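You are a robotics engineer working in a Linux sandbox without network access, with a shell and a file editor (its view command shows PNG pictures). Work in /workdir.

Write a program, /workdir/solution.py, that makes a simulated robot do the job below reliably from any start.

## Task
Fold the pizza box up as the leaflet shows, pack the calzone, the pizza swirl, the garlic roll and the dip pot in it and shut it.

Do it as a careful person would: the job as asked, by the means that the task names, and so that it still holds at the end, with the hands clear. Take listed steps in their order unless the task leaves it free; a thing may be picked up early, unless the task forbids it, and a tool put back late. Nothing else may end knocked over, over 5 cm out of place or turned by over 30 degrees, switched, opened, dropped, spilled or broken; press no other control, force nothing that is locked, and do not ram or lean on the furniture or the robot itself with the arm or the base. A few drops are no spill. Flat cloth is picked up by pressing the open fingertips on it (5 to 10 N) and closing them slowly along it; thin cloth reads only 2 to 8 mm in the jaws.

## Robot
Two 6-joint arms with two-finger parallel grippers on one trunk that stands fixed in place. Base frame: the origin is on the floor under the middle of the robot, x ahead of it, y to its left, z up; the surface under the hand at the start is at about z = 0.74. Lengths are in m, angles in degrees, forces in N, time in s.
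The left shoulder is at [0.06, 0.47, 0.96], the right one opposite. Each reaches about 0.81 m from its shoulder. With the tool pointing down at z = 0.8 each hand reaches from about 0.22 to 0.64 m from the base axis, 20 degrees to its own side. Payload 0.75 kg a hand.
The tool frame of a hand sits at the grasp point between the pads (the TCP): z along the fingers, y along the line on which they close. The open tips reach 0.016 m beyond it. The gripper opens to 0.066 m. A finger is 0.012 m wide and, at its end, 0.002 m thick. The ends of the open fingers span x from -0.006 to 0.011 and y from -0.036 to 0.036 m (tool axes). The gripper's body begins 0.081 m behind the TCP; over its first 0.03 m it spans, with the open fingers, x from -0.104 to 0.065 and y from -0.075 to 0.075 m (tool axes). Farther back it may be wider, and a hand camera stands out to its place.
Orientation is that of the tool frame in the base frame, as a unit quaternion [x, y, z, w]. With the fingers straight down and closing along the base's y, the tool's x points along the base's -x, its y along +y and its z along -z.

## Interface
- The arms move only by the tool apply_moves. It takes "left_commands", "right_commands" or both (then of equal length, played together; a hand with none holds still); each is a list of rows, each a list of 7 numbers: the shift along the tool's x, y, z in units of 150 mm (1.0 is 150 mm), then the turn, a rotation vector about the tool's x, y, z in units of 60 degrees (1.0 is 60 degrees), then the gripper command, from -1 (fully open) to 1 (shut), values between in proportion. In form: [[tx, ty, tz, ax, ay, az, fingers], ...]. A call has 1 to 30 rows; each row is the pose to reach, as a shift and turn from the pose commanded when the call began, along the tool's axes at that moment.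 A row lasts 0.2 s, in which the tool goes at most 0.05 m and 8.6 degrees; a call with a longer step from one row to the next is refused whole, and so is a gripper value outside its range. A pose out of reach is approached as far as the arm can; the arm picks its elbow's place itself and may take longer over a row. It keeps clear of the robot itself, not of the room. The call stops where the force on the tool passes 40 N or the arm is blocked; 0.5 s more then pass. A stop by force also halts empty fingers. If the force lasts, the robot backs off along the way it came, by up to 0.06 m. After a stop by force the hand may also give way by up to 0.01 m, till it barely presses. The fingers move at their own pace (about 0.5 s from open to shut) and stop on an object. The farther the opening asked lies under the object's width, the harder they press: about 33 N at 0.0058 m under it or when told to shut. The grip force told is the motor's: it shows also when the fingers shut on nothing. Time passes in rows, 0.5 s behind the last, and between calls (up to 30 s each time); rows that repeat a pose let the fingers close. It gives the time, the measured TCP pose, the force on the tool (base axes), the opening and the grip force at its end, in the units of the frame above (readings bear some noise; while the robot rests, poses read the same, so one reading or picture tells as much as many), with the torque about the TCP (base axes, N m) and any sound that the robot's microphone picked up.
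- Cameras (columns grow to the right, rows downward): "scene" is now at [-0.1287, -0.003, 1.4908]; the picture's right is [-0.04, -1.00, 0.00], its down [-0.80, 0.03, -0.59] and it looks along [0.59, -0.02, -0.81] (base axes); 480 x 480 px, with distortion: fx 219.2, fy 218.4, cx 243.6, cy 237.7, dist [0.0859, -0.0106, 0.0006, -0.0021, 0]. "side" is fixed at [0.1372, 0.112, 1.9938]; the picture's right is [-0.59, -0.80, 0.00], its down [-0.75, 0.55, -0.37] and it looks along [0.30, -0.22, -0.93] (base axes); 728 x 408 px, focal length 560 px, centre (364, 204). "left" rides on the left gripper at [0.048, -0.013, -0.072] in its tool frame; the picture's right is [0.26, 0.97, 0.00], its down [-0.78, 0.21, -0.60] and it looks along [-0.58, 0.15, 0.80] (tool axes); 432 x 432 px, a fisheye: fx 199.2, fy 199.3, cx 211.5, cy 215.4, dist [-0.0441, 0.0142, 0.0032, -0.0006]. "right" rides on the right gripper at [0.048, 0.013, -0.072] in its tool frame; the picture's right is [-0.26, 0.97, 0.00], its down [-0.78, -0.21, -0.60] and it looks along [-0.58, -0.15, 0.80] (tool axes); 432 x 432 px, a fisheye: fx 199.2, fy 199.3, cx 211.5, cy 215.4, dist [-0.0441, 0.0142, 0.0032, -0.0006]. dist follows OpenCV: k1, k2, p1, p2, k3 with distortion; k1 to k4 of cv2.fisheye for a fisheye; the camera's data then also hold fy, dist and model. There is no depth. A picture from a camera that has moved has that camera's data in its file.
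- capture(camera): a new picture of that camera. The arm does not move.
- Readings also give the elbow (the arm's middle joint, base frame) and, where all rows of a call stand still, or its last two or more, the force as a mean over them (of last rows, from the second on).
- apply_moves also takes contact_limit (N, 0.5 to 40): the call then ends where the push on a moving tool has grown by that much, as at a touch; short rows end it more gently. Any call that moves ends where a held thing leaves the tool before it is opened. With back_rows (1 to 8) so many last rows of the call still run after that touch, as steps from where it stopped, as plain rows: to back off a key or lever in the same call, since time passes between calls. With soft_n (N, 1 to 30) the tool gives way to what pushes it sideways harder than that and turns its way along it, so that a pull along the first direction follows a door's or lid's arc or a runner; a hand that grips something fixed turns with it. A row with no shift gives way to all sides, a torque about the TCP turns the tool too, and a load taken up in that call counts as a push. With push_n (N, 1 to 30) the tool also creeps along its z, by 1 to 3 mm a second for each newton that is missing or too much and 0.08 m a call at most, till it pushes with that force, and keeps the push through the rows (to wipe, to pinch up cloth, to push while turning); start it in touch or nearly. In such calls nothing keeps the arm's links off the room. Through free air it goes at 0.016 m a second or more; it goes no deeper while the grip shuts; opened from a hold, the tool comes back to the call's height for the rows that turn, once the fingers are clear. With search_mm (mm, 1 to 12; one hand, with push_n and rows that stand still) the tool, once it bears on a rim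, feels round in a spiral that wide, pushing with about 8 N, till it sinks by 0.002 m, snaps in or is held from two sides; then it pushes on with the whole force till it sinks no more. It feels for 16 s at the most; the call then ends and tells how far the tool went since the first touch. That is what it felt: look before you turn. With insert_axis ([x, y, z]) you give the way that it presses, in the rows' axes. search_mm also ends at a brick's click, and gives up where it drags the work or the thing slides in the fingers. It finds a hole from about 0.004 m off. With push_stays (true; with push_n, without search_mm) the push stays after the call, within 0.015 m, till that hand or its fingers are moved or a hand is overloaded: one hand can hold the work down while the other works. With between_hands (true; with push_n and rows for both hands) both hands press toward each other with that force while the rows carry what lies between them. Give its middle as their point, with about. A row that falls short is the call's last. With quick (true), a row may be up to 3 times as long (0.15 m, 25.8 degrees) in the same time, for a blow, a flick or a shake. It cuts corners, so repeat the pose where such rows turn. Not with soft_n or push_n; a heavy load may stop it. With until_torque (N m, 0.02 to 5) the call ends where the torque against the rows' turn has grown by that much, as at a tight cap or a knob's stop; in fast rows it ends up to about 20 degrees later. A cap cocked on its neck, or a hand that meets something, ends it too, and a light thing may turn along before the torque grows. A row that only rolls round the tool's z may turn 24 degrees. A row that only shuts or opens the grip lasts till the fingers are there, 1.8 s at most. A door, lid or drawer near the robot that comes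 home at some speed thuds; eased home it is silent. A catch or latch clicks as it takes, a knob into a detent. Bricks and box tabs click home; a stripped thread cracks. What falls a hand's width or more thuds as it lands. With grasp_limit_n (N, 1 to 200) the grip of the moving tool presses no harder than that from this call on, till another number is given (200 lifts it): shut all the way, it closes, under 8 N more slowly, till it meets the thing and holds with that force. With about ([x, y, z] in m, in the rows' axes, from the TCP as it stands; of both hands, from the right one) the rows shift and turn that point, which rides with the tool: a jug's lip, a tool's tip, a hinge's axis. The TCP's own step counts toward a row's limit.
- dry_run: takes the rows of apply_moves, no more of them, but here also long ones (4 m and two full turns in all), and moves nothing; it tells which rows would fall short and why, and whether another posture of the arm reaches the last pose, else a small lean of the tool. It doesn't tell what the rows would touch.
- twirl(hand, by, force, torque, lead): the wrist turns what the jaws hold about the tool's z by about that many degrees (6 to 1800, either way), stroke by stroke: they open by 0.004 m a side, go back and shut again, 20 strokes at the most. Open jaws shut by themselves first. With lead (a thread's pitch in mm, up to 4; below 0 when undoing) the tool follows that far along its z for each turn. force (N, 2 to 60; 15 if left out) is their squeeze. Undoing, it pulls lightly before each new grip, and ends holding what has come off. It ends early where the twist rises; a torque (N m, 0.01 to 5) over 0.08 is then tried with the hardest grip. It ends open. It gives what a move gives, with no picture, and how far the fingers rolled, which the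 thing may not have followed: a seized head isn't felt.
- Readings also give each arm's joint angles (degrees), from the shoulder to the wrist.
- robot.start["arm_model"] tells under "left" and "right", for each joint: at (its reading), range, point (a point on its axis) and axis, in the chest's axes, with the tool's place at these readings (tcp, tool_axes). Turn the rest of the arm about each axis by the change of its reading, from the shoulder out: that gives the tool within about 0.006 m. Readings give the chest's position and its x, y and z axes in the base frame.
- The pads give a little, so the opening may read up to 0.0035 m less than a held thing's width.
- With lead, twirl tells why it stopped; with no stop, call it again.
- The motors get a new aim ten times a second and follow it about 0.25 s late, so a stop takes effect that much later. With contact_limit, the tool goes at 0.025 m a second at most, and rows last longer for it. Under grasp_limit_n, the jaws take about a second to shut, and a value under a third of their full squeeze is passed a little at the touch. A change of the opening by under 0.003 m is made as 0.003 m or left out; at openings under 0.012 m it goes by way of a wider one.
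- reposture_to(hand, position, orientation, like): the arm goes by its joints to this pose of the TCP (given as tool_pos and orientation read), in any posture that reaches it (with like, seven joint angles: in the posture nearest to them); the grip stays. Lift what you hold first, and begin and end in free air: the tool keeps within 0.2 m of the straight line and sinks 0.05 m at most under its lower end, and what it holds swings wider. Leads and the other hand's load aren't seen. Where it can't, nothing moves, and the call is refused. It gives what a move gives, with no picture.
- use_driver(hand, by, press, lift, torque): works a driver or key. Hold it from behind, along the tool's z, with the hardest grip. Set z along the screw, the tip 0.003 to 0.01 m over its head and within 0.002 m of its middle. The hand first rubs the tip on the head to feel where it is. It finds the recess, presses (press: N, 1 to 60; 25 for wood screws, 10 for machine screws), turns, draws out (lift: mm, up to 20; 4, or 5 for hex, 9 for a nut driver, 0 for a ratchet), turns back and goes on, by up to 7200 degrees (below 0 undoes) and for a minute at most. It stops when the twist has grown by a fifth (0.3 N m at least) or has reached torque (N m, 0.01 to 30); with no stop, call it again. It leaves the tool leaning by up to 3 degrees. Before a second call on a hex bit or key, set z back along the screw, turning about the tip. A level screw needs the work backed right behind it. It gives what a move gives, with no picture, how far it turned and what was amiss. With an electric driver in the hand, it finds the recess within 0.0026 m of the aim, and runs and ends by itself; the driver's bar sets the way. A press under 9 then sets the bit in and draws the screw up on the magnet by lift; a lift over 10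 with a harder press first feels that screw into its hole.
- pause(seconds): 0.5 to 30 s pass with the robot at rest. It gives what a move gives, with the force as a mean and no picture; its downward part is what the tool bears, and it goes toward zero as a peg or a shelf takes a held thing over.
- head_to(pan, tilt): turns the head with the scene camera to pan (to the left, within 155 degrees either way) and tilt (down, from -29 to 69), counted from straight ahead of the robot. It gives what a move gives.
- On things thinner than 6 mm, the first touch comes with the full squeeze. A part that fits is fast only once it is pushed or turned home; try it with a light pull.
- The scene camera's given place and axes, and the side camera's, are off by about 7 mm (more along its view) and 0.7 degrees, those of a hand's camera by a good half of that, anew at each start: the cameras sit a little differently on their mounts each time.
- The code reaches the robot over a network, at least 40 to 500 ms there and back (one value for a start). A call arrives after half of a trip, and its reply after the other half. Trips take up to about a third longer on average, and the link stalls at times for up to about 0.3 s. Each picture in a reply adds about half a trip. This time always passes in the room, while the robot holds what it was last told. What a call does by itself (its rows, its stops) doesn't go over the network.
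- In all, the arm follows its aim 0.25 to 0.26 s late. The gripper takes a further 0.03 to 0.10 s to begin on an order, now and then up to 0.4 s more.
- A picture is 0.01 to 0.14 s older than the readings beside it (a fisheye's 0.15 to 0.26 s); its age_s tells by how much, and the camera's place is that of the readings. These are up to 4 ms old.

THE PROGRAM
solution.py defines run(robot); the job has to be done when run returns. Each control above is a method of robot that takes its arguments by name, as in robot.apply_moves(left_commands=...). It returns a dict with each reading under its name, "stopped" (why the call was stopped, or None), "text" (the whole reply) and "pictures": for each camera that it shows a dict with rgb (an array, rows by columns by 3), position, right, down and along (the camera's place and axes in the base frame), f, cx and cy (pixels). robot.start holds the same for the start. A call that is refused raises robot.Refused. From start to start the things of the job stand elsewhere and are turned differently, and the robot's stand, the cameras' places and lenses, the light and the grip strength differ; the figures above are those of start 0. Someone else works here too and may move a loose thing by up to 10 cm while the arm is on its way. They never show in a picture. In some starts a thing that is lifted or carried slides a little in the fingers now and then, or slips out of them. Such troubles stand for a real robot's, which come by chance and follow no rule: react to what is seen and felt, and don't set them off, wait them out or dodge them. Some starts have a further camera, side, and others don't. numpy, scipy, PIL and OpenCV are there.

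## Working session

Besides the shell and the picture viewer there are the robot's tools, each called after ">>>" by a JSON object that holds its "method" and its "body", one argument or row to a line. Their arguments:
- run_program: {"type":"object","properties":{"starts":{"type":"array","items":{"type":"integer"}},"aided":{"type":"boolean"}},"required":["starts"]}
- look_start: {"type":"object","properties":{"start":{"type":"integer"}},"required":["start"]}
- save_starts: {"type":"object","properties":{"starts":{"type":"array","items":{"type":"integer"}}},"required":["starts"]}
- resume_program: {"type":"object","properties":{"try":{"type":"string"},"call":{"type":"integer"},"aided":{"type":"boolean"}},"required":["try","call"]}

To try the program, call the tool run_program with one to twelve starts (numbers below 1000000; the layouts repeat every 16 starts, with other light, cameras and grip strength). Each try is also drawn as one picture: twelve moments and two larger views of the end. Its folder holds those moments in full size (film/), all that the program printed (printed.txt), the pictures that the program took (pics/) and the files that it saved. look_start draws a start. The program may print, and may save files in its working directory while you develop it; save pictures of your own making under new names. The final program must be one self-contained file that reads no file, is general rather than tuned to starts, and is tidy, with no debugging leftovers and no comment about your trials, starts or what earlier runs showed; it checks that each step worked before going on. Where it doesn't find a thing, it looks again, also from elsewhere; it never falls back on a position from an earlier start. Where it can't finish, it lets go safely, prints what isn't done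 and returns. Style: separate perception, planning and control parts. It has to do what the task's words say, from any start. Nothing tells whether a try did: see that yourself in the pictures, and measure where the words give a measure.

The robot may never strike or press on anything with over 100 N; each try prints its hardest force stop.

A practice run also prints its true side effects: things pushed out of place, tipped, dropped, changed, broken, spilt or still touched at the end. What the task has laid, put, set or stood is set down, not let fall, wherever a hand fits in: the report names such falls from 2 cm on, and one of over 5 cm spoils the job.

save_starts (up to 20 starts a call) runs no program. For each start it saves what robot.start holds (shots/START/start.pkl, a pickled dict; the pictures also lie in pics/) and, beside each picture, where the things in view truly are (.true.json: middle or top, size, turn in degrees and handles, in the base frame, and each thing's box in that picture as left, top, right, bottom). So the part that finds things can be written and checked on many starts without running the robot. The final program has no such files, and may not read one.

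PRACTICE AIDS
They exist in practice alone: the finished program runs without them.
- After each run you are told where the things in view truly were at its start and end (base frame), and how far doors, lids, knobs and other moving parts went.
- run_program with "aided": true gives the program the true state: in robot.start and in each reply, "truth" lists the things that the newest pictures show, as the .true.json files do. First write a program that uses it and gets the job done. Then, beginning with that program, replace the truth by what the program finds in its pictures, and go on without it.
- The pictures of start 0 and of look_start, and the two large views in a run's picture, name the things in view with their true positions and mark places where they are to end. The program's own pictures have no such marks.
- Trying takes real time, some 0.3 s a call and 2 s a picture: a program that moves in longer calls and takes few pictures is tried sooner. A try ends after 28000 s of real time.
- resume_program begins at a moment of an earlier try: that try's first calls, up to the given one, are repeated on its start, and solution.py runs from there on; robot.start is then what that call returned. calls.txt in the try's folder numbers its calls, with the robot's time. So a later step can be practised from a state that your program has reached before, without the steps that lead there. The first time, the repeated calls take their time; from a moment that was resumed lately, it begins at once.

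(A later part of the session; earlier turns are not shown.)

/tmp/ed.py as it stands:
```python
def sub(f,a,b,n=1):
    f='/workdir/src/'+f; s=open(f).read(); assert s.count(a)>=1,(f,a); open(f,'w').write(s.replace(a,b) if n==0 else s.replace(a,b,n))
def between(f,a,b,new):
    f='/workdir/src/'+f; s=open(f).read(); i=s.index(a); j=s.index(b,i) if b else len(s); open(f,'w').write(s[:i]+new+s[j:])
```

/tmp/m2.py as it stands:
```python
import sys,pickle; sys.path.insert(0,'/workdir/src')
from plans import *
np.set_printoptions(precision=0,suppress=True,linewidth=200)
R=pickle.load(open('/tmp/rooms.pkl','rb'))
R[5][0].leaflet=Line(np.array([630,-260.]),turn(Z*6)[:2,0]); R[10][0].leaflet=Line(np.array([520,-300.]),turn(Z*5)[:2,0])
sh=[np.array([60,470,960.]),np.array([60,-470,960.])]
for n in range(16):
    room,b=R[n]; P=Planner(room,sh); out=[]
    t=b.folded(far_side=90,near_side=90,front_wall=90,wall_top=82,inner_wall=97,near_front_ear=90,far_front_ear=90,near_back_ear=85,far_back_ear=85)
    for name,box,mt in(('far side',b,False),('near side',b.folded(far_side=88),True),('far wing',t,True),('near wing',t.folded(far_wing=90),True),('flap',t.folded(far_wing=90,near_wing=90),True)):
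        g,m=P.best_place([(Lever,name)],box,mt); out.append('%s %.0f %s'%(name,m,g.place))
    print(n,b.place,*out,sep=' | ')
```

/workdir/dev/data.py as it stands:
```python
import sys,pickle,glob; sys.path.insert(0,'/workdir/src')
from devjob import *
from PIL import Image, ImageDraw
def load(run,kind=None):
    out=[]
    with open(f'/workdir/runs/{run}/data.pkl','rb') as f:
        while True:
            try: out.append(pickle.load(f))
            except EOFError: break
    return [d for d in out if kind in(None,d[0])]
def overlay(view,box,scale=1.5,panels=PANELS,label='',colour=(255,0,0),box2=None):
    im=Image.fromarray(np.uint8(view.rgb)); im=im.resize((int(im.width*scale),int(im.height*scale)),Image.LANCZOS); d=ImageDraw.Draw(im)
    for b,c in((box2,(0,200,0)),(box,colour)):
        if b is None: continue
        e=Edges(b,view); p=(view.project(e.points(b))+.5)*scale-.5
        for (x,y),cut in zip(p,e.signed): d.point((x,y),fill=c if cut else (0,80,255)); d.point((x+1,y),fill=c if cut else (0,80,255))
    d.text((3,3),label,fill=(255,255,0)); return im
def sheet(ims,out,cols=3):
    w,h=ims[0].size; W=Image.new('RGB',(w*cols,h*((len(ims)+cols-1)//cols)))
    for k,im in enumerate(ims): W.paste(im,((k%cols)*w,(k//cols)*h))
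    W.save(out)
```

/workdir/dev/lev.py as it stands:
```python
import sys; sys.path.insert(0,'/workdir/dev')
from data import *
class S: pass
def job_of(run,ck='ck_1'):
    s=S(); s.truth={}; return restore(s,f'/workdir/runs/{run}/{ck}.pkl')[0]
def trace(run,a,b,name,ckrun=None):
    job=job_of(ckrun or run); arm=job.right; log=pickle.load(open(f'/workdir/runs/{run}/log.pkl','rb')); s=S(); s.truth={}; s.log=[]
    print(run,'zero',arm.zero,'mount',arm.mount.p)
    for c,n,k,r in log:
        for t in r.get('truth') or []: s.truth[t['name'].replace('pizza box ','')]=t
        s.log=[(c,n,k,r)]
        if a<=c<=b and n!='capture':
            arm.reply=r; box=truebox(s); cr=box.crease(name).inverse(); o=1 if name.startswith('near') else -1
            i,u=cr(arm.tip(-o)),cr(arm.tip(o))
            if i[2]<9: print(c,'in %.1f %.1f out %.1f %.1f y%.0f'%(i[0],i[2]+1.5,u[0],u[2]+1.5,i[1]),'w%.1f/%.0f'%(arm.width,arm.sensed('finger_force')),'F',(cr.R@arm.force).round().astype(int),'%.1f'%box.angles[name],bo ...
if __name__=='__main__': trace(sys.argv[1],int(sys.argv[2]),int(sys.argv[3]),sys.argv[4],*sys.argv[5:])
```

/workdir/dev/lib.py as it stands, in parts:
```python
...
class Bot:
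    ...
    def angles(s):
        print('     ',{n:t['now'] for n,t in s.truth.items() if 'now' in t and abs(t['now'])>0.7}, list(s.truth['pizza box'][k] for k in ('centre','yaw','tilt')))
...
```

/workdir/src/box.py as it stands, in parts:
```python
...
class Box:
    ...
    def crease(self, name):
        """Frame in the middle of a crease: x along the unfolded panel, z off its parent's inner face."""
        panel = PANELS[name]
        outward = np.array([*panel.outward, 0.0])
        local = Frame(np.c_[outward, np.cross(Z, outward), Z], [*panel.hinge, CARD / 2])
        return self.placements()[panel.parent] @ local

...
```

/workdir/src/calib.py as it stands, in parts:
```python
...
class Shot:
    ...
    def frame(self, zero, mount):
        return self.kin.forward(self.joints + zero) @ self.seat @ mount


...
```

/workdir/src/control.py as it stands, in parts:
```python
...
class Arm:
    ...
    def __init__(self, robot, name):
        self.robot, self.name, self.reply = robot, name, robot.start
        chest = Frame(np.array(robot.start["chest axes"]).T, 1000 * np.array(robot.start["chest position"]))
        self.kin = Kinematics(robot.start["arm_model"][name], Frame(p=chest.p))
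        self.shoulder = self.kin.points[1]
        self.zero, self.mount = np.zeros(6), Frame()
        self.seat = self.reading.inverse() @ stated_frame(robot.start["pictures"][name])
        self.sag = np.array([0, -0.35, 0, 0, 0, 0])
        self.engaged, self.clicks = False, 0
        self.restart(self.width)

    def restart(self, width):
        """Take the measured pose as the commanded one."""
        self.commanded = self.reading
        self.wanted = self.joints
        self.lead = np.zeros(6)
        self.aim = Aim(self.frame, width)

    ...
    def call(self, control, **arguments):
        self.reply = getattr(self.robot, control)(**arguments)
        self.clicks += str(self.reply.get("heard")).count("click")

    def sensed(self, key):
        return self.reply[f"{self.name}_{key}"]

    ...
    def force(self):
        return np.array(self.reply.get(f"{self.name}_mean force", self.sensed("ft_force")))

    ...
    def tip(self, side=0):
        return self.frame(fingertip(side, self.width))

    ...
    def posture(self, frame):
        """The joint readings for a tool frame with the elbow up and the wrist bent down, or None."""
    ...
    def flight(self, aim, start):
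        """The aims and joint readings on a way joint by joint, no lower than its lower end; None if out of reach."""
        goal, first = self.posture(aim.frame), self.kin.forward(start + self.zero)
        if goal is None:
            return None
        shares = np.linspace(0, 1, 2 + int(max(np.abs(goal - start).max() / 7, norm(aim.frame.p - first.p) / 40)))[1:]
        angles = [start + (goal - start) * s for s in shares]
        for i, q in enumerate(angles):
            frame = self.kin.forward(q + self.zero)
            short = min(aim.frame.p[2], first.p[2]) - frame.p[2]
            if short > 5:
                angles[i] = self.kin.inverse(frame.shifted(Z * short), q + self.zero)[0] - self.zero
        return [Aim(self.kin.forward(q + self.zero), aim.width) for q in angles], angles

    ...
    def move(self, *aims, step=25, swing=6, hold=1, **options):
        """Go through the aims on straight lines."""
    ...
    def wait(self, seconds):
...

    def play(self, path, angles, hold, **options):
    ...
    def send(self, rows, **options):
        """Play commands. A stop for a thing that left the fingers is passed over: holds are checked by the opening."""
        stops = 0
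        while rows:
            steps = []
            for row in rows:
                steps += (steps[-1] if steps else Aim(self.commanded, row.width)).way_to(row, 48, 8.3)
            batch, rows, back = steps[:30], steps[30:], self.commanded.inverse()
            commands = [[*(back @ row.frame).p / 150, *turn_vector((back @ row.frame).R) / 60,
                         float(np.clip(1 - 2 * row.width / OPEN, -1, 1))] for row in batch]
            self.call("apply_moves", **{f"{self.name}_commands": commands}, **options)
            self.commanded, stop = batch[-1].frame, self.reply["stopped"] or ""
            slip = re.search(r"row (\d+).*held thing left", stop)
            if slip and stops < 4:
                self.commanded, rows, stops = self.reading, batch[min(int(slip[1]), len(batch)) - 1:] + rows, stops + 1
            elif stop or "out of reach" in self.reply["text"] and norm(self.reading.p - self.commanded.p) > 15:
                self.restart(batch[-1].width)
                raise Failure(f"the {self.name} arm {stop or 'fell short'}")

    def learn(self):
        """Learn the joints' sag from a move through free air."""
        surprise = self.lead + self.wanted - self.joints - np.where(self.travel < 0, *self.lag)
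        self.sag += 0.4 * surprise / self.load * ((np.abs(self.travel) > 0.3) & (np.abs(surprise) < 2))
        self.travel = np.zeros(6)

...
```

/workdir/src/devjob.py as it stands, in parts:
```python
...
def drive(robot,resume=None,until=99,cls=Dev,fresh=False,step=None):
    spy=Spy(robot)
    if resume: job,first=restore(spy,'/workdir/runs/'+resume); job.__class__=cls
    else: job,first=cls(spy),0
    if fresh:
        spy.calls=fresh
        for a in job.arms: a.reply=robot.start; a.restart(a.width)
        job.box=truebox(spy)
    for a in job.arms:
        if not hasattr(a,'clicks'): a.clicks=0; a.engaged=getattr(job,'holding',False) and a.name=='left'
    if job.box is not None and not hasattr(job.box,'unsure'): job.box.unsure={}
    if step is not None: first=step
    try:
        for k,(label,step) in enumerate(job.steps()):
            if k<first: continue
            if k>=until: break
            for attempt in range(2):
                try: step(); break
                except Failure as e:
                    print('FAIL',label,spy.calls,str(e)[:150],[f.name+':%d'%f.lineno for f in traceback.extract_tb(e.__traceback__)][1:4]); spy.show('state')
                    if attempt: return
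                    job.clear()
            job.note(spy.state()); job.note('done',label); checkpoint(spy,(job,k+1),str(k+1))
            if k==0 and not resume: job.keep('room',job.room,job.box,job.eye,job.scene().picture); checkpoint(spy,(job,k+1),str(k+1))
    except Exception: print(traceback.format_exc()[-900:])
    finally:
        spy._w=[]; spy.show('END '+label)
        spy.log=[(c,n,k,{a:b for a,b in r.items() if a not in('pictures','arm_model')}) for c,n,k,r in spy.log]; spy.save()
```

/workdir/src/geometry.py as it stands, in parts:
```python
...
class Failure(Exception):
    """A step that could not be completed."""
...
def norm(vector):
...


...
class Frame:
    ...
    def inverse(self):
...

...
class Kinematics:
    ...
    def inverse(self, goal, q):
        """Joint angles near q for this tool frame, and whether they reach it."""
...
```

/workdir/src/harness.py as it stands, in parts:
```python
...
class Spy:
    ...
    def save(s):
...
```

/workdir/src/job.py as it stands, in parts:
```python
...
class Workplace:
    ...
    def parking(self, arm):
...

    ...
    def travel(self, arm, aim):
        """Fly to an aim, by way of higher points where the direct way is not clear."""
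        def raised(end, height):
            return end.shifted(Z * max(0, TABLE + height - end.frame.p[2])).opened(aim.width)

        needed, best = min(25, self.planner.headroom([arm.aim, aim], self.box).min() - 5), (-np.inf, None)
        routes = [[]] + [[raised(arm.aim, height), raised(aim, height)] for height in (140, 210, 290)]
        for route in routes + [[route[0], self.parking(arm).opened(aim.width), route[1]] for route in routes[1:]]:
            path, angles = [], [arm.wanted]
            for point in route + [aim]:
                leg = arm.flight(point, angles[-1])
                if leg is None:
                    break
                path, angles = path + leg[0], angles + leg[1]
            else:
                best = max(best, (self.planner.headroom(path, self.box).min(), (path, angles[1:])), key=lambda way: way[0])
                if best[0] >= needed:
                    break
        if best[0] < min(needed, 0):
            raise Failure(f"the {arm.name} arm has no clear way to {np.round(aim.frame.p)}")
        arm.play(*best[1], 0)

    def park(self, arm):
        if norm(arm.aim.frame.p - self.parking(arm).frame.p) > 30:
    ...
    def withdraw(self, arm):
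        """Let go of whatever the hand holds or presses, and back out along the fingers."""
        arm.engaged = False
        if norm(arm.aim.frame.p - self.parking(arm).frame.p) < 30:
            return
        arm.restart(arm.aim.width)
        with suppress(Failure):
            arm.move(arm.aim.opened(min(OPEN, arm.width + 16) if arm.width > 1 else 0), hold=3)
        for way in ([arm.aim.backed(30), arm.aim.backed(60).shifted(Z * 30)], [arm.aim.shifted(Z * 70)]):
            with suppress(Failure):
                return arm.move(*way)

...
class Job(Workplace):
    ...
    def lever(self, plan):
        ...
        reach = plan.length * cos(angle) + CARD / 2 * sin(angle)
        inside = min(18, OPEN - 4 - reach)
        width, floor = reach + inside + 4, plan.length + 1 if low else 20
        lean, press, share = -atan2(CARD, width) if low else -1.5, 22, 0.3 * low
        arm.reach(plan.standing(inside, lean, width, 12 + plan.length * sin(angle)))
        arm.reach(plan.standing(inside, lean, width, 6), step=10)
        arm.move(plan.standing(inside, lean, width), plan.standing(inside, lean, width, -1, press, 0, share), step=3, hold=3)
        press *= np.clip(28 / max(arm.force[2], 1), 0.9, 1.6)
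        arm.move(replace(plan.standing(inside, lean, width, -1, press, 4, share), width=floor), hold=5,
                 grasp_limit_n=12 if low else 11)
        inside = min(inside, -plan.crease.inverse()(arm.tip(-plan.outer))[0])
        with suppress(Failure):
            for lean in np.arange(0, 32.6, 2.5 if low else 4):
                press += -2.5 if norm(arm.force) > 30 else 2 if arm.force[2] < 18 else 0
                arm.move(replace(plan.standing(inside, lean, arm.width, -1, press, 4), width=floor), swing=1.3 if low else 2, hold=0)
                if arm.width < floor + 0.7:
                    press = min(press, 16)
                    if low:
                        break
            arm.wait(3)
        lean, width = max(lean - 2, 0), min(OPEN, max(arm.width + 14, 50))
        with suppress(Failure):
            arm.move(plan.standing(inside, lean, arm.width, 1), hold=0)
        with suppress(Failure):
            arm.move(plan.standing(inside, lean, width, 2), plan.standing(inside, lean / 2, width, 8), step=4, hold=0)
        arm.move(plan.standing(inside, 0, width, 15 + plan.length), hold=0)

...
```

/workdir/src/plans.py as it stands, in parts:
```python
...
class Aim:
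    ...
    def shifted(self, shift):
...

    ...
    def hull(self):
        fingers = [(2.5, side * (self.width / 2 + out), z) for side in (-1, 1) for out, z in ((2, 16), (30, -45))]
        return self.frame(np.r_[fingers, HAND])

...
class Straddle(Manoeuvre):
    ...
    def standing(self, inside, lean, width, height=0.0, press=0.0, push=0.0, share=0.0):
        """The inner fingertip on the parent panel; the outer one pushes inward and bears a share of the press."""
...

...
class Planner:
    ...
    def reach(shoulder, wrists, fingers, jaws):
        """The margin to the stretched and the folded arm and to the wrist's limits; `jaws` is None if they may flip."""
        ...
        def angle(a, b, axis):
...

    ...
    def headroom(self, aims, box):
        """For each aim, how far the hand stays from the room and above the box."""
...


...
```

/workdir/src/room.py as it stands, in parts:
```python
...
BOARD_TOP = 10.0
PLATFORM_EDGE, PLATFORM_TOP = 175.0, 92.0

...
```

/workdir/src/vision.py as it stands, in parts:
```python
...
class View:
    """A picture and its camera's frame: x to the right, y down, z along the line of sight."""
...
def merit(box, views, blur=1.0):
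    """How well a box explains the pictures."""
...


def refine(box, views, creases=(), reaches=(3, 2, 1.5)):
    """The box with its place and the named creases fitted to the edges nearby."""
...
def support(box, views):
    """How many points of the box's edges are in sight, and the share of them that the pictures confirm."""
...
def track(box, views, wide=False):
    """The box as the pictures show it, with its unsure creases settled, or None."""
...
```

```bash
cd /workdir; grep -v TEXT runs/061_start27/printed.txt | cut -c1-220 | head; grep -n "station\|done" runs/061_start27/detail.txt | cut -c1-120
```

```text
FAIL turn in the far back ear 467 the left arm has no clear way to [ 332.  490. 1036.] ['turn_ear:319', 'station:26', 'station:173']
467 t797 state  | fFE=-28 fBE=-28 fS=89 nBE=84 nFE=-13 nS=89 box 372 -302 742 yaw 18 tilt 0
FAIL turn in the far front ear 537 the left arm has no clear way to [ 332.  490. 1036.] ['turn_ear:319', 'station:26', 'station:173']
537 t927 state  | fFE=-27 fBE=84 fS=90 nFE=86 box 383 -300 742 yaw 21 tilt 0
STOP 692 stopped in row 2 (left hand): the held thing left the tool; the commanded pose is now the measured one
FAIL fold the far wing 1048 the far wing does not come up ['fold_up:309', 'prise:304']
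1048 t1758 state  | fFE=90 IW=98 WT=81 nFE=90 FW=90 box 351 -97 742 yaw -7 tilt 0
FAIL fold the far wing 1399 the far wing does not come up ['fold_up:309', 'prise:304']
1399 t2306 state  | WT=82 box 356 -105 742 yaw -8 tilt 0
1399 t2306 END fold the far wing  | fFE=90 fBE=84 IW=98 fS=90 WT=82 nBE=84 nFE=90 FW=90 nS=89 box 356 -105 742 yaw -8 tilt 0
2:69 t125 done survey the table
3:70 t125 station Lever [ 293.6 -192.8   20.2] -> [ 327.  -206.    20.2]
9:152 t259 station Lever [ 306. -200.   15.] -> [ 326. -213.   15.]
13:195 t325 station Lever [ 302.  -209.    12.9] -> [ 326.  -220.    12.9]
20:263 t462 done fold up the far side
21:263 t462 station Lever [ 335.  -266.     4.1] -> [ 393. -306.   12.]
27:350 t586 station Lever [ 417. -299.   11.] -> [ 393. -306.   12.]
34:422 t721 done fold up the near side
35:422 t721 station Ear [ 402.  -328.    11.4] -> [ 373. -300.   20.]
41:466 t795 done turn in the near back ear
42:466 t795 station Ear [ 372.  -302.    17.5] -> [ 373. -300.   20.]
43:473 t810 station Ear [ 372.  -302.    17.5] -> [ 373. -300.   20.]
49:517 t886 done turn in the far back ear
53:536 t925 done turn in the near front ear
54:536 t925 station Ear [ 383.  -301.    21.4] -> [ 333. -313.   -6.]
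55:544 t949 station Ear [ 383.  -301.    21.4] -> [ 333. -313.   -6.]
61:588 t1025 done turn in the far front ear
62:589 t1027 station Handle [ 328.  -319.    -8.2] -> [ 407. -340.    8.]
71:714 t1237 done lock the front wall
88:953 t1617 station Lever [ 311. -111.   -3.] -> [ 353. -106.   -6.]
112:1303 t2164 station Lever [ 320. -114.   -5.] -> [ 353. -106.   -6.]
```

```bash
cd /workdir; cat > /tmp/t1.py <<'E'
import sys; sys.path.insert(0,'/workdir/dev')
from lev import *
j=job_of('061_start27','ck_4'); arm=j.left
print(arm.aim.frame.p, arm.wanted, j.box.place, j.box.angles)
arm.aim=arm.aim.shifted(Z*80); arm.wanted=arm.posture(arm.aim.frame); print(arm.wanted)
aim=j.parking(arm)
print(j.planner.headroom([arm.aim,aim],j.box))
f=arm.flight(aim,arm.wanted); print(j.planner.headroom(f[0],j.box)); print(np.array([a.frame.p for a in f[0]])[:8])
for h in(140,210,290):
    r=arm.aim.shifted(Z*(TABLE+h-arm.aim.frame.p[2])); print(h,arm.posture(r.frame))
print(j.room)
E
python /tmp/t1.py
```

```text
[384.2 -95.7 758.3] [ 59.5  59.8  55.1   7.6  36.4 -15.8] [ 372.  -302.    17.5] {'front wall': 0.0, 'wall top': 0.0, 'inner wall': 0.0, 'back wall': 0.0, 'lid': 0.0, 'flap': 0.0, 'far side': 90.1, 'far front ear': -27.9, 'far back ear': -28.2, 'far wing': 0.1, 'near side': 88.6, 'near front ear': -13.3, 'near back ear': 83.8, 'near wing': 0.1}
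[ 59.5  52.2  54.1   6.   45.  -13.7]
[36.2 96.1]
[ 56.4  34.4  10.8  -8.8 -17.3 -26.3 -32.5 -34.1 -31.1 -23.8 -12.3   3.2  22.1  44.2  69.   96.1]
[[413.5 -59.5 858.7]
 [438.5 -20.8 878.4]
 [459.   20.1 897.3]
 [474.8  62.4 915.3]
 [485.9 105.6 932.3]
 [492.1 149.1 948.3]
 [493.6 192.4 963.1]
 [490.4 234.9 976.7]]
140 [ 59.5  49.5  51.1   5.3  50.6 -12.6]
210 [ 59.5  47.7  41.1   4.3  62.4 -10.8]
290 None
Room(near=Line(point=array([ 220.6, -192.8]), outward=array([-1.,  0.])), right=Line(point=array([ 380.6, -634.8]), outward=array([ 0., -1.])), leaflet=Line(point=array([ 564.6, -342.8]), outward=array([1. , 0.2])), board=Line(point=array([402.6,  17.5]), outward=array([0.1, 1. ])), board_frame=<geometry.Frame object at 0x7f034a1775c0>)
```

```bash
cd /workdir; cat > /tmp/e1.py <<'E'
import sys; sys.path.insert(0,'/tmp')
from ed import *
between('job.py','        arm.move(replace(plan.standing(inside, lean, width, -1, press, 4, share), width=floor), hold=5,','        lean, width = max(lean - 2, 0)','''        arm.move(replace(plan.standing(inside, lean, width, -1, press, 4, share), width=floor), hold=5, grasp_limit_n=11)
        inside, grip = min(inside, -plan.crease.inverse()(arm.tip(-plan.outer))[0]), 11
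        with suppress(Failure):
            for lean in np.arange(0, 28.1, 2.5 if low else 4):
                arm.move(replace(plan.standing(inside, lean, arm.width, -1, press, 4), width=floor),
                         swing=1.3 if low else 2, hold=0, grasp_limit_n=grip)
                press += np.clip(1.4 * min(24 - arm.force[2], 29 - norm(arm.force)), -8, 14)
                inside, grip = inside + 0.6, float(np.clip(0.8 * arm.force[2], grip, 18))
                if arm.width < floor + 0.7:
                    press = min(press, 16)
                    if low:
                        break
            arm.wait(3)
''')
sub('control.py','''        """The aims and joint readings on a way joint by joint, no lower than its lower end; None if out of reach."""''','''        """The aims and joint readings on a way joint by joint, no lower or farther ahead than its ends; None if out of reach."""''')
sub('control.py','''            short = min(aim.frame.p[2], first.p[2]) - frame.p[2]
            if short > 5:
                angles[i] = self.kin.inverse(frame.shifted(Z * short), q + self.zero)[0] - self.zero
''','''            shift = (X * min(0, max(aim.frame.p[0], first.p[0]) + 20 - frame.p[0])
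                     + Z * max(0, min(aim.frame.p[2], first.p[2]) - frame.p[2]))
            if norm(shift) > 5:
                angles[i] = self.kin.inverse(frame.shifted(shift), q + self.zero)[0] - self.zero
''')
between('control.py','            if slip and stops < 4:','    def learn','''            short = re.search(r"as far as the arm can: row (\\d+)", self.reply["text"])
            if slip and stops < 4:
                self.commanded, rows, stops = self.reading, batch[min(int(slip[1]), len(batch)) - 1:] + rows, stops + 1
            elif stop:
                self.restart(batch[-1].width)
                raise Failure(f"the {self.name} arm {stop}")
            elif short:
                self.commanded, self.adrift = batch[min(int(short[1]), len(batch)) - 1].frame, True
                if norm(self.commanded.p - (batch + rows)[-1].frame.p) > 8:
                    self.restart(batch[-1].width, self.commanded)
                    raise Failure(f"the {self.name} arm fell short")
                return

    def realign(self):
        """After a row that fell short, make the robot's commanded pose the one that is kept here."""
        if self.adrift:
            with suppress(self.robot.Refused):
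                self.call("reposture_to", hand=self.name, position=list(self.commanded.p / 1000),
                          orientation=list(Rotation.from_matrix(self.commanded.R).as_quat()), like=list(self.sensed("joint angles")))
                self.adrift = False

''')
sub('control.py','''    def restart(self, width):
        """Take the measured pose as the commanded one."""
        self.commanded = self.reading
''','''    def restart(self, width, commanded=None):
        """Go on from the measured pose, which after a stop is also the commanded one."""
        self.commanded = commanded or self.reading
''')
sub('control.py','self.engaged, self.clicks = False, 0','self.engaged, self.adrift, self.clicks = False, False, 0')
sub('job.py','        arm.restart(arm.aim.width)\n','        arm.restart(arm.aim.width, arm.commanded)\n')
sub('job.py','        arm.play(*best[1], 0)\n','        arm.play(*best[1], 0)\n        arm.realign()\n')
sub('plans.py','for out, z in ((2, 16), (30, -45))]','for out, z in ((2, 16), (10, -10), (18, -35), (32, -60))]')
sub('room.py','PLATFORM_EDGE, PLATFORM_TOP = 175.0, 92.0','PLATFORM_EDGE, PLATFORM_TOP = 186.0, 110.0')
sub('devjob.py',"        if not hasattr(a,'clicks')","        a.adrift=getattr(a,'adrift',False)\n        if not hasattr(a,'clicks')")
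E
python /tmp/e1.py; python /tmp/m2.py | cut -c1-220
```

```text
Traceback (most recent call last):
  File "/tmp/m2.py", line 9, in <module>
    t=b.folded(far_side=90,near_side=90,front_wall=90,wall_top=82,inner_wall=97,near_front_ear=90,far_front_ear=90,near_back_ear=85,far_back_ear=85)
  File "/workdir/src/box.py", line 86, in folded
    return Box(self.frame, self.angles | angles, {name: span for name, span in self.unsure.items() if name not in settled})
                                                                               ^^^^^^^^^^^
AttributeError: 'Box' object has no attribute 'unsure'
```

```bash
cd /workdir; cat > /tmp/fixrooms.py <<'E'
import sys,pickle; sys.path.insert(0,'/workdir/src')
from plans import *
R=pickle.load(open('/tmp/rooms.pkl','rb'))
R={n:(R[n][0],Box(R[n][1].frame,R[n][1].angles)) for n in range(16)}
pickle.dump(R,open('/tmp/rooms.pkl','wb'))
E
python /tmp/fixrooms.py; python /tmp/m2.py | cut -c1-220; (python /tmp/mock.py 0 1 2 3 4 5 6 7 > /tmp/mock_a.txt 2>&1 &  python /tmp/mock.py 8 9 10 11 12 13 14 15 > /tmp/mock_b.txt 2>&1; wait); cat /tmp/mock_a.txt /tmp/mock_b.txt
```

```text
0 | [ 436. -211.    9.] | far side 34 [ 420. -213.    9.] | near side 46 [ 460. -226.   16.] | far wing 45 [ 460. -160.  -24.] | near wing 70 [ 433. -213.   10.] | flap 74 [ 433. -213.   10.]
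1 | [ 456. -199.   -8.] | far side 46 [ 427. -220.   -8.] | near side 49 [ 453. -200.   -8.] | far wing 45 [ 460. -160.  -24.] | near wing 46 [ 460. -200.   -6.] | flap 45 [ 453. -194.  -10.]
2 | [ 424. -230.    1.] | far side 45 [ 414. -220.    1.] | near side 58 [ 427. -233.    2.] | far wing 45 [ 440. -134.  -22.] | near wing 45 [ 427. -233.    2.] | flap 47 [ 427. -200.   10.]
3 | [ 375. -154.  -10.] | far side 46 [ 374. -173.  -10.] | near side 46 [ 406. -180.  -20.] | far wing 45 [ 406. -100.  -16.] | near wing 47 [473. -94. -16.] | flap 46 [ 380. -153.   -8.]
4 | [ 337. -164.  -12.] | far side 45 [ 346. -166.  -12.] | near side 45 [ 413. -166.  -12.] | far wing 45 [ 413. -107.  -16.] | near wing 45 [ 400. -140.    6.] | flap 45 [ 347. -154.   -2.]
5 | [ 425. -173.   -1.] | far side 48 [ 407. -200.   -1.] | near side 46 [ 427. -193.    2.] | far wing 45 [ 433. -127.  -20.] | near wing 46 [ 433. -173.    0.] | flap 68 [ 427. -173.    0.]
6 | [ 442. -170.  -11.] | far side 46 [ 413. -186.  -11.] | near side 49 [ 460. -173.  -10.] | far wing 45 [ 460. -160.  -24.] | near wing 52 [ 460. -173.   -2.] | flap 45 [ 440. -147.  -16.]
7 | [ 422. -209.  -28.] | far side 46 [ 420. -206.  -28.] | near side 49 [ 420. -206.  -28.] | far wing 45 [ 467. -167.  -26.] | near wing 45 [ 467. -200.   -8.] | flap 46 [ 433. -207.  -18.]
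8 | [ 340. -235.   -9.] | far side 30 [ 347. -233.   -9.] | near side 31 [ 400. -213.   -8.] | far wing 38 [ 394. -120.  -12.] | near wing 37 [ 386. -354.    2.] | flap 47 [ 353. -233.   -4.]
9 | [ 407. -217.   -9.] | far side 63 [ 407. -220.   -9.] | near side 49 [ 413. -220.  -10.] | far wing 45 [ 460. -160.  -24.] | near wing 51 [ 433. -220.    2.] | flap 47 [ 407. -194.  -10.]
10 | [ 369. -250.    4.] | far side 38 [ 327. -246.    4.] | near side 24 [ 387. -253.    0.] | far wing 33 [ 320. -360.    2.] | near wing 45 [ 367. -327.   10.] | flap 47 [ 367. -227.    4.]
11 | [ 310. -194.   20.] | far side 20 [ 333. -200.   20.] | near side 46 [ 413. -306.   10.] | far wing 36 [ 367. -107.   -8.] | near wing 47 [ 360. -193.   20.] | flap 45 [ 353. -193.   14.]
12 | [ 428. -265.  -14.] | far side 58 [ 427. -267.  -14.] | near side 64 [ 427. -267.  -14.] | far wing 46 [ 500. -214.  -32.] | near wing 47 [ 453. -266.   -4.] | flap 45 [ 427. -260.  -16.]
13 | [ 325. -177.   -6.] | far side 31 [ 333. -180.   -6.] | near side 23 [ 387. -180.   -6.] | far wing 45 [367. -67. -10.] | near wing 29 [ 386. -106.    2.] | flap 45 [ 333. -134.    0.]
14 | [ 448. -118.  -36.] | far side 46 [ 460. -200.  -36.] | near side 45 [ 460. -120.  -36.] | far wing 49 [ 460. -120.  -36.] | near wing 50 [ 507. -120.  -14.] | flap 48 [ 473. -120.  -24.]
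15 | [ 332. -237.    1.] | far side 34 [ 320. -227.    1.] | near side 46 [ 407. -247.  -20.] | far wing 38 [ 433. -153.  -24.] | near wing 34 [ 434. -127.   -8.] | flap 46 [ 333. -227.    2.]
0 calls 804 sim 1797 looks 90 moves Le Ea Ea Le Li Pa Cl  cpu 10
1 calls 803 sim 1773 looks 90 moves Le Ea Le Le Li Pa Cl  cpu 9
2 calls 797 sim 1754 looks 89 moves Ea Ea Le Le Li Pa  cpu 9
3 calls 806 sim 1771 looks 90 moves Le Ea Ea Ha Le Li Pa  cpu 11
4 calls 818 sim 1795 looks 91 moves Le Ea Ea Ha Le Le Li Pa  cpu 9
5 calls 795 sim 1764 looks 89 moves Ea Le Le Li Pa Cl  cpu 9
6 calls 795 sim 1752 looks 89 moves Ea Ea Ha Le Li Pa  cpu 10
7 calls 793 sim 1757 looks 89 moves Ea Le Le Li Pa Cl  cpu 10
8 calls 816 sim 1815 looks 91 moves Le Ea Ea Ha Le Li Pa Cl  cpu 11
9 calls 793 sim 1753 looks 89 moves Ea Ea Le Le Li Pa  cpu 8
10 calls 841 sim 1851 looks 93 moves Le Le Ea Ea Ha Le Le Li Pa Cl  cpu 12
11 calls 806 sim 1798 looks 91 moves Le Le Ea Ea Ha Le Pa Cl  cpu 10
12 calls 801 sim 1762 looks 89 moves Ea Ea Ha Le Pa Cl  cpu 11
13 calls 835 sim 1839 looks 92 moves Le Ea Ea Ha Le Le Li Pa Cl  cpu 13
14 calls 824 sim 1802 looks 91 moves Ea Ea Ha Se Le Le Li Pa  cpu 10
15 calls 851 sim 1861 looks 93 moves Le Ea Ea Ha Ha Le Le Li Pa Cl  cpu 15
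```

```bash
cd /workdir; python - <<'E'
from PIL import Image
W=Image.new('RGB',(4*400,4*260))
for s in range(16):
    im=Image.open(f'shots/{s}/pics/000_scene.png').crop((130,170,330,300)).resize((400,260),Image.LANCZOS); W.paste(im,((s%4)*400,(s//4)*260))
W.save('/tmp/m.png')
E
```

```text
(no output)
```

View /tmp/m.png

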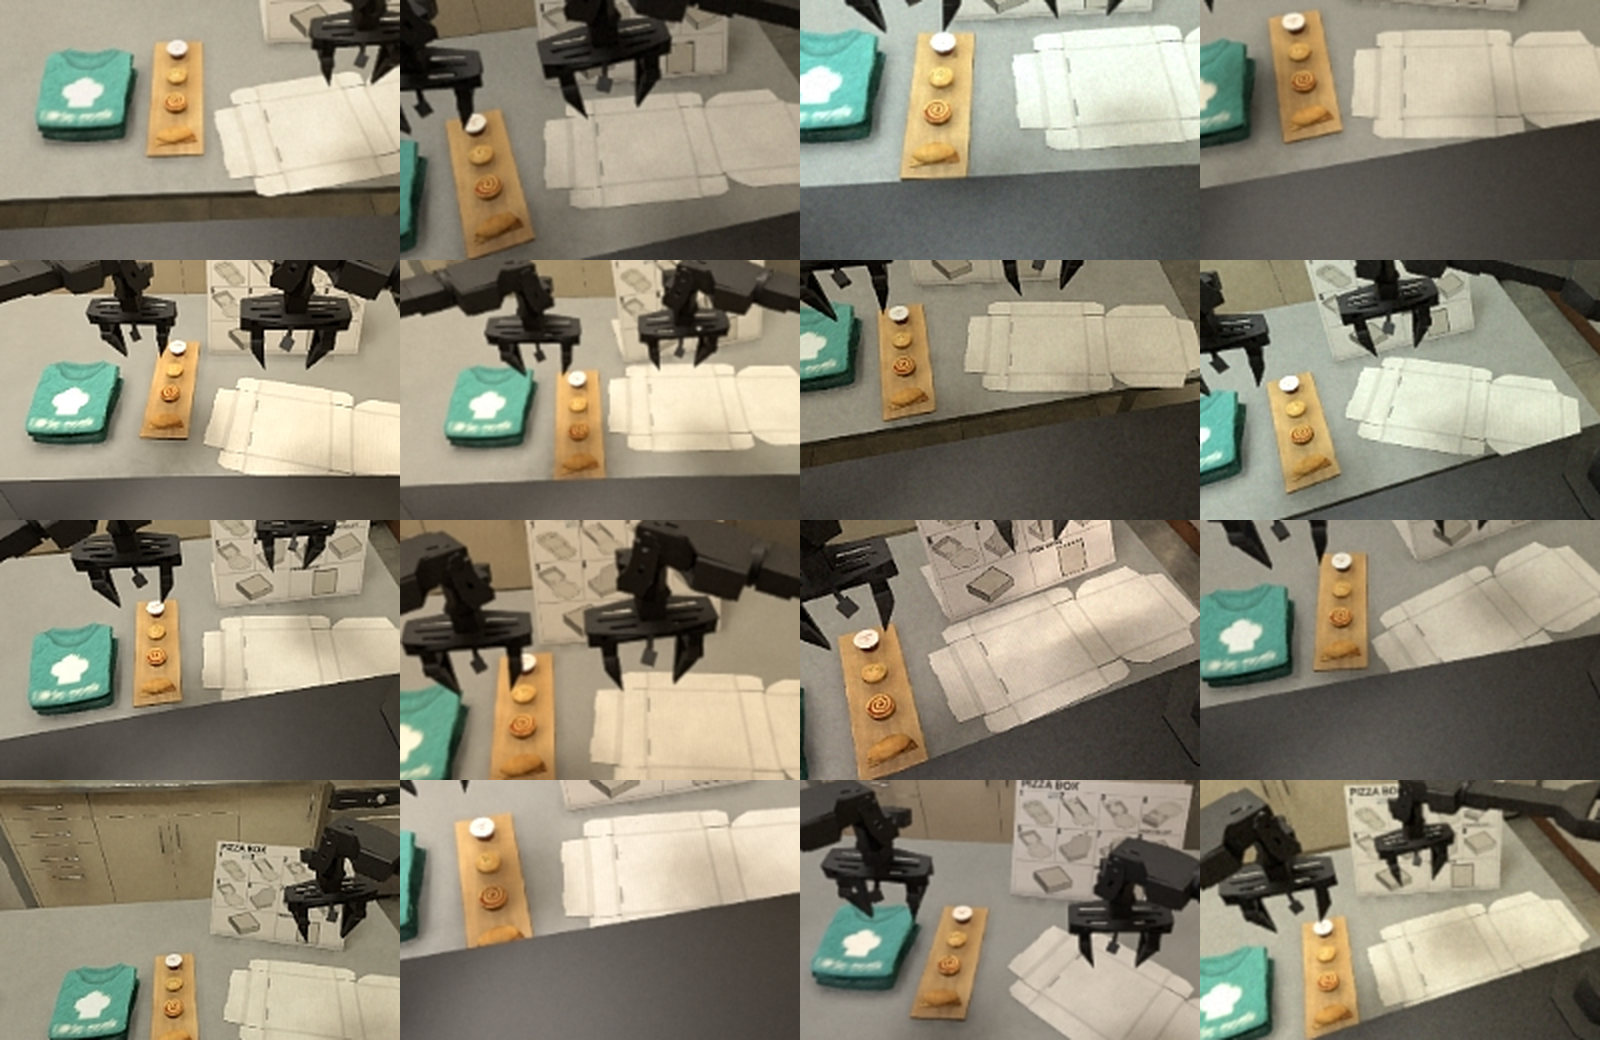

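```bash
cd /workdir; cat > /tmp/f1.py <<'E'
import sys; sys.path.insert(0,'/workdir/dev')
from data import *
ims=[]
for run in('059_start0','061_start29'):
    D=load(run,'food'); print(run,[(d[1],d[2]) for d in D])
    for d in D[:4] if run=='059_start0' else D[:2]:
        ims.append(Image.fromarray(np.uint8(d[3]['rgb'])))
sheet(ims,'/tmp/m.png',3)
E
python /tmp/f1.py
```

```text
059_start0 [(1061, 'calzone'), (1065, 'calzone'), (1087, 'pizza swirl'), (1091, 'pizza swirl'), (1114, 'garlic roll'), (1118, 'garlic roll'), (1141, 'dip pot'), (1145, 'dip pot')]
061_start29 [(1138, 'calzone'), (1142, 'calzone'), (1153, 'calzone'), (1157, 'calzone')]
```

View /tmp/m.png

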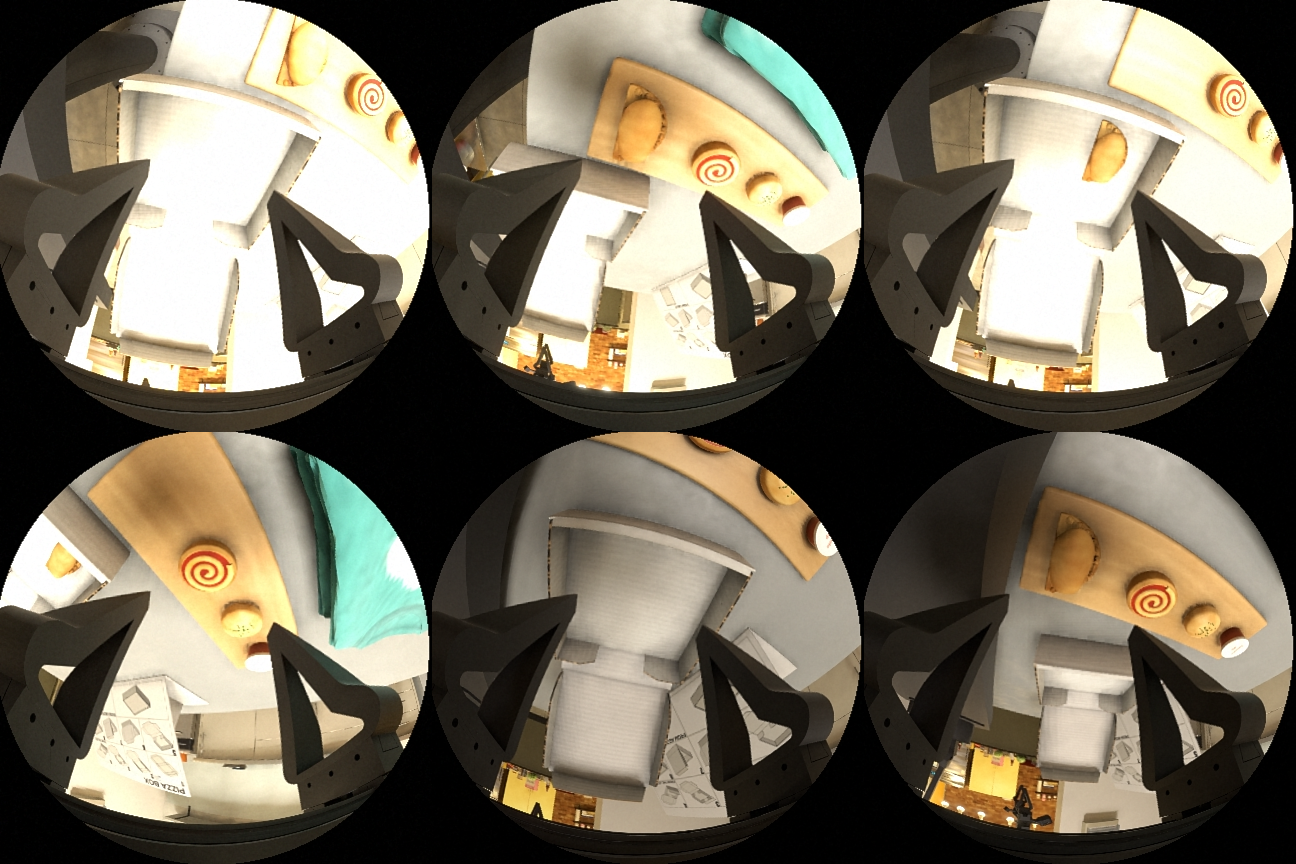

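```bash
cd /workdir; sed -i 's/zip(p,e.signed)/zip(p,e.either==0)/' dev/data.py; cat > dev/evaltrack.py <<'E'
import os; os.environ['OMP_NUM_THREADS']=os.environ['OPENBLAS_NUM_THREADS']='1'
import sys; sys.path.insert(0,'/workdir/dev')
from data import *
from multiprocessing import Pool
cv2.setNumThreads(1)
def views_of(d):
    V=[View(*x) for x in d[2]]
    if len(V)==3:
        name=[n for n in d[3].unsure if n in PANELS and 'ear' not in n]
        ax=d[3].frame.R[:,0] if any(k in ' '.join(name) for k in('front wall','flap')) and not any('side' in n or 'wing' in n for n in name) else d[3].frame.R[:,1]
        V=sorted(V,key=lambda v:-abs(v.frame.R[:,2]@ax))[:2]
    return V
def one(x):
    run,d=x; call,prior,t=d[1],d[3],d[4]; V=views_of(d); t0=time.time()
    b=track(prior,V); dt=time.time()-t0
    if b is None: return run,call,None,dt
    foot=t.frame.inverse()(V[0].frame.p); foot=np.array([np.clip(foot[0],-90,90),np.clip(foot[1],-330,100),0])
    e=b.frame(foot)-t.frame(foot); cr=list(prior.unsure)
    tt=replace(prior,frame=t.frame,angles={**prior.angles,**{n:t.angles[n] for k in cr for n in(CURL if k=='curl' else[k])}},unsure={})
    return run,call,dict(box=b,true=tt,e=e[:2],yaw=b.yaw-t.yaw,ang={n:(b.angle(n),t.angle(n)) for n in cr},sup=support(b,V),m=merit(b,V),mt=merit(refine(tt,V,cr,(3,2,1.5)),V),n=len(V)),dt
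def report(out):
    A={}; nb=0
    for run in sorted({o[0] for o in out}):
        O=[o for o in out if o[0]==run]; E=np.array([[*r['e'],r['yaw'],r['sup'][1],r['sup'][0]] for _,_,r,_ in O if r]); med=np.median(E,0)
        print(run,len(O),'med',med.round(2).tolist(),'p90',np.percentile(np.abs(E-med)[:,:3],90,0).round(1).tolist(),'share min %.2f count min %d'%(E[:,3].min(),E[:,4].min()))
        for _,call,r,dt in O:
            if r is None: print('  ',call,'None'); continue
            for n,(a,t) in r['ang'].items(): A.setdefault(n.split()[-1],[]).append(a-t)
            off={n:v for n,v in r['ang'].items() if abs(v[0]-v[1])>(12 if n=='curl' or 'ear' in n else 6)}
            if norm(r['e']-med[:2])>4.5 or abs(r['yaw']-med[2])>1.5 or off:
                nb+=1
                if nb<40: print('  ',call,r['n'],r['e'],'yaw %.1f'%r['yaw'],' '.join('%s %.0f/%.0f'%(n,*v) for n,v in off.items()),'sup %d %.2f'%r['sup'],'m %.0f/%.0f'%(r['m'],r['mt']))
    print(len(out),'bad',nb,{n:np.percentile(v,[5,50,95]).round().tolist() for n,v in A.items()},'t %.1f'%np.mean([o[3] for o in out]))
if __name__=='__main__':
    runs=[r.split('/')[-1] for a in sys.argv[1:] for r in sorted(glob.glob('/workdir/runs/'+a+'*'))]; X=[(r,d) for r in runs for d in load(r,'look')]
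    with Pool(2) as p: out=p.map(one,X,1)
    pickle.dump(out,open('/tmp/track.pkl','wb')); report(out)
E
cat > dev/showtrack.py <<'E'
import sys; sys.path.insert(0,'/workdir/dev')
from evaltrack import *
out={(r,c):x for r,c,x,_ in pickle.load(open('/tmp/track.pkl','rb'))}; ims=[]
for a in sys.argv[1:]:
    r,c=a.split(':'); r=glob.glob('/workdir/runs/'+r.replace('_','_start'))[0].split('/')[-1]; d=[d for d in load(r,'look') if d[1]==int(c)][0]; x=out.get((r,int(c)))
    for v in views_of(d): ims.append(overlay(v,x['box'] if x else d[3],1.25,label=a,box2=x['true'] if x else d[4]))
sheet(ims,'/tmp/m.png',min(3,len(ims)) if len(ims)!=4 else 2)
E
time python dev/evaltrack.py 061 | cut -c1-170
```

```text
061_start19 91 med [0.08, -2.96, -0.47, 0.93, 332.0] p90 [2.2, 1.4, 0.6] share min 0.75 count min 115
   501 1 [-2.  -7.1] yaw 1.0  sup 196 0.81 m 82/81
   689 2 [ 1.9 -2.9] yaw -0.5 front wall 57/47 curl 94/1 sup 1159 0.80 m 294/282
061_start24 72 med [-2.87, 1.12, 0.07, 0.98, 239.0] p90 [0.7, 1.0, 0.3] share min 0.87 count min 102
061_start26 18 med [-1.08, -4.41, -0.54, 0.98, 195.0] p90 [0.9, 1.1, 0.2] share min 0.92 count min 129
061_start27 89 med [-1.34, 2.64, 0.45, 0.92, 358.0] p90 [3.0, 1.4, 0.5] share min 0.45 count min 132
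   399 1 [-16.3  -1.4] yaw 0.7  sup 243 0.45 m 58/70
   450 1 [-3.1 -2.9] yaw 1.9  sup 190 0.85 m 80/72
   669 1 [-5.2 -1.8] yaw 1.1  sup 351 0.90 m 135/129
061_start29 74 med [-0.95, -0.52, 0.05, 0.92, 288.0] p90 [2.1, 1.4, 0.5] share min 0.36 count min 81
   444 1 [-17.4  -2. ] yaw 0.5  sup 242 0.36 m 47/75
   729 2 [ 1.8 -0.1] yaw 0.5 far wing 0/7 sup 559 0.89 m 243/242
   1035 2 [-0.5 -2.1] yaw -0.1 flap 52/39 sup 1054 0.83 m 291/266
   1066 2 [-0.5 -1.5] yaw -0.1 flap 72/64 sup 1031 0.83 m 300/301
   1086 1 [-7.3 -0.7] yaw 0.9  sup 581 0.87 m 209/197
061_start30 45 med [-3.74, -5.25, -0.85, 0.99, 171.0] p90 [1.0, 1.5, 0.2] share min 0.98 count min 142
389 bad 10 {'side': [-1.0, 1.0, 5.0], 'ear': [-2.0, 0.0, 3.0], 'wing': [-2.0, -1.0, 3.0], 'wall': [1.0, 1.0, 8.0], 'curl': [-1.0, 1.0, 83.0], 'flap': [-4.0, 3.0, 12.0], '
real	0m43.080s
user	1m23.460s
sys	0m1.255s
```

```bash
cd /workdir; python dev/showtrack.py 061_27:399 061_29:444 061_19:689 061_29:1035
```

```text
(no output)
```

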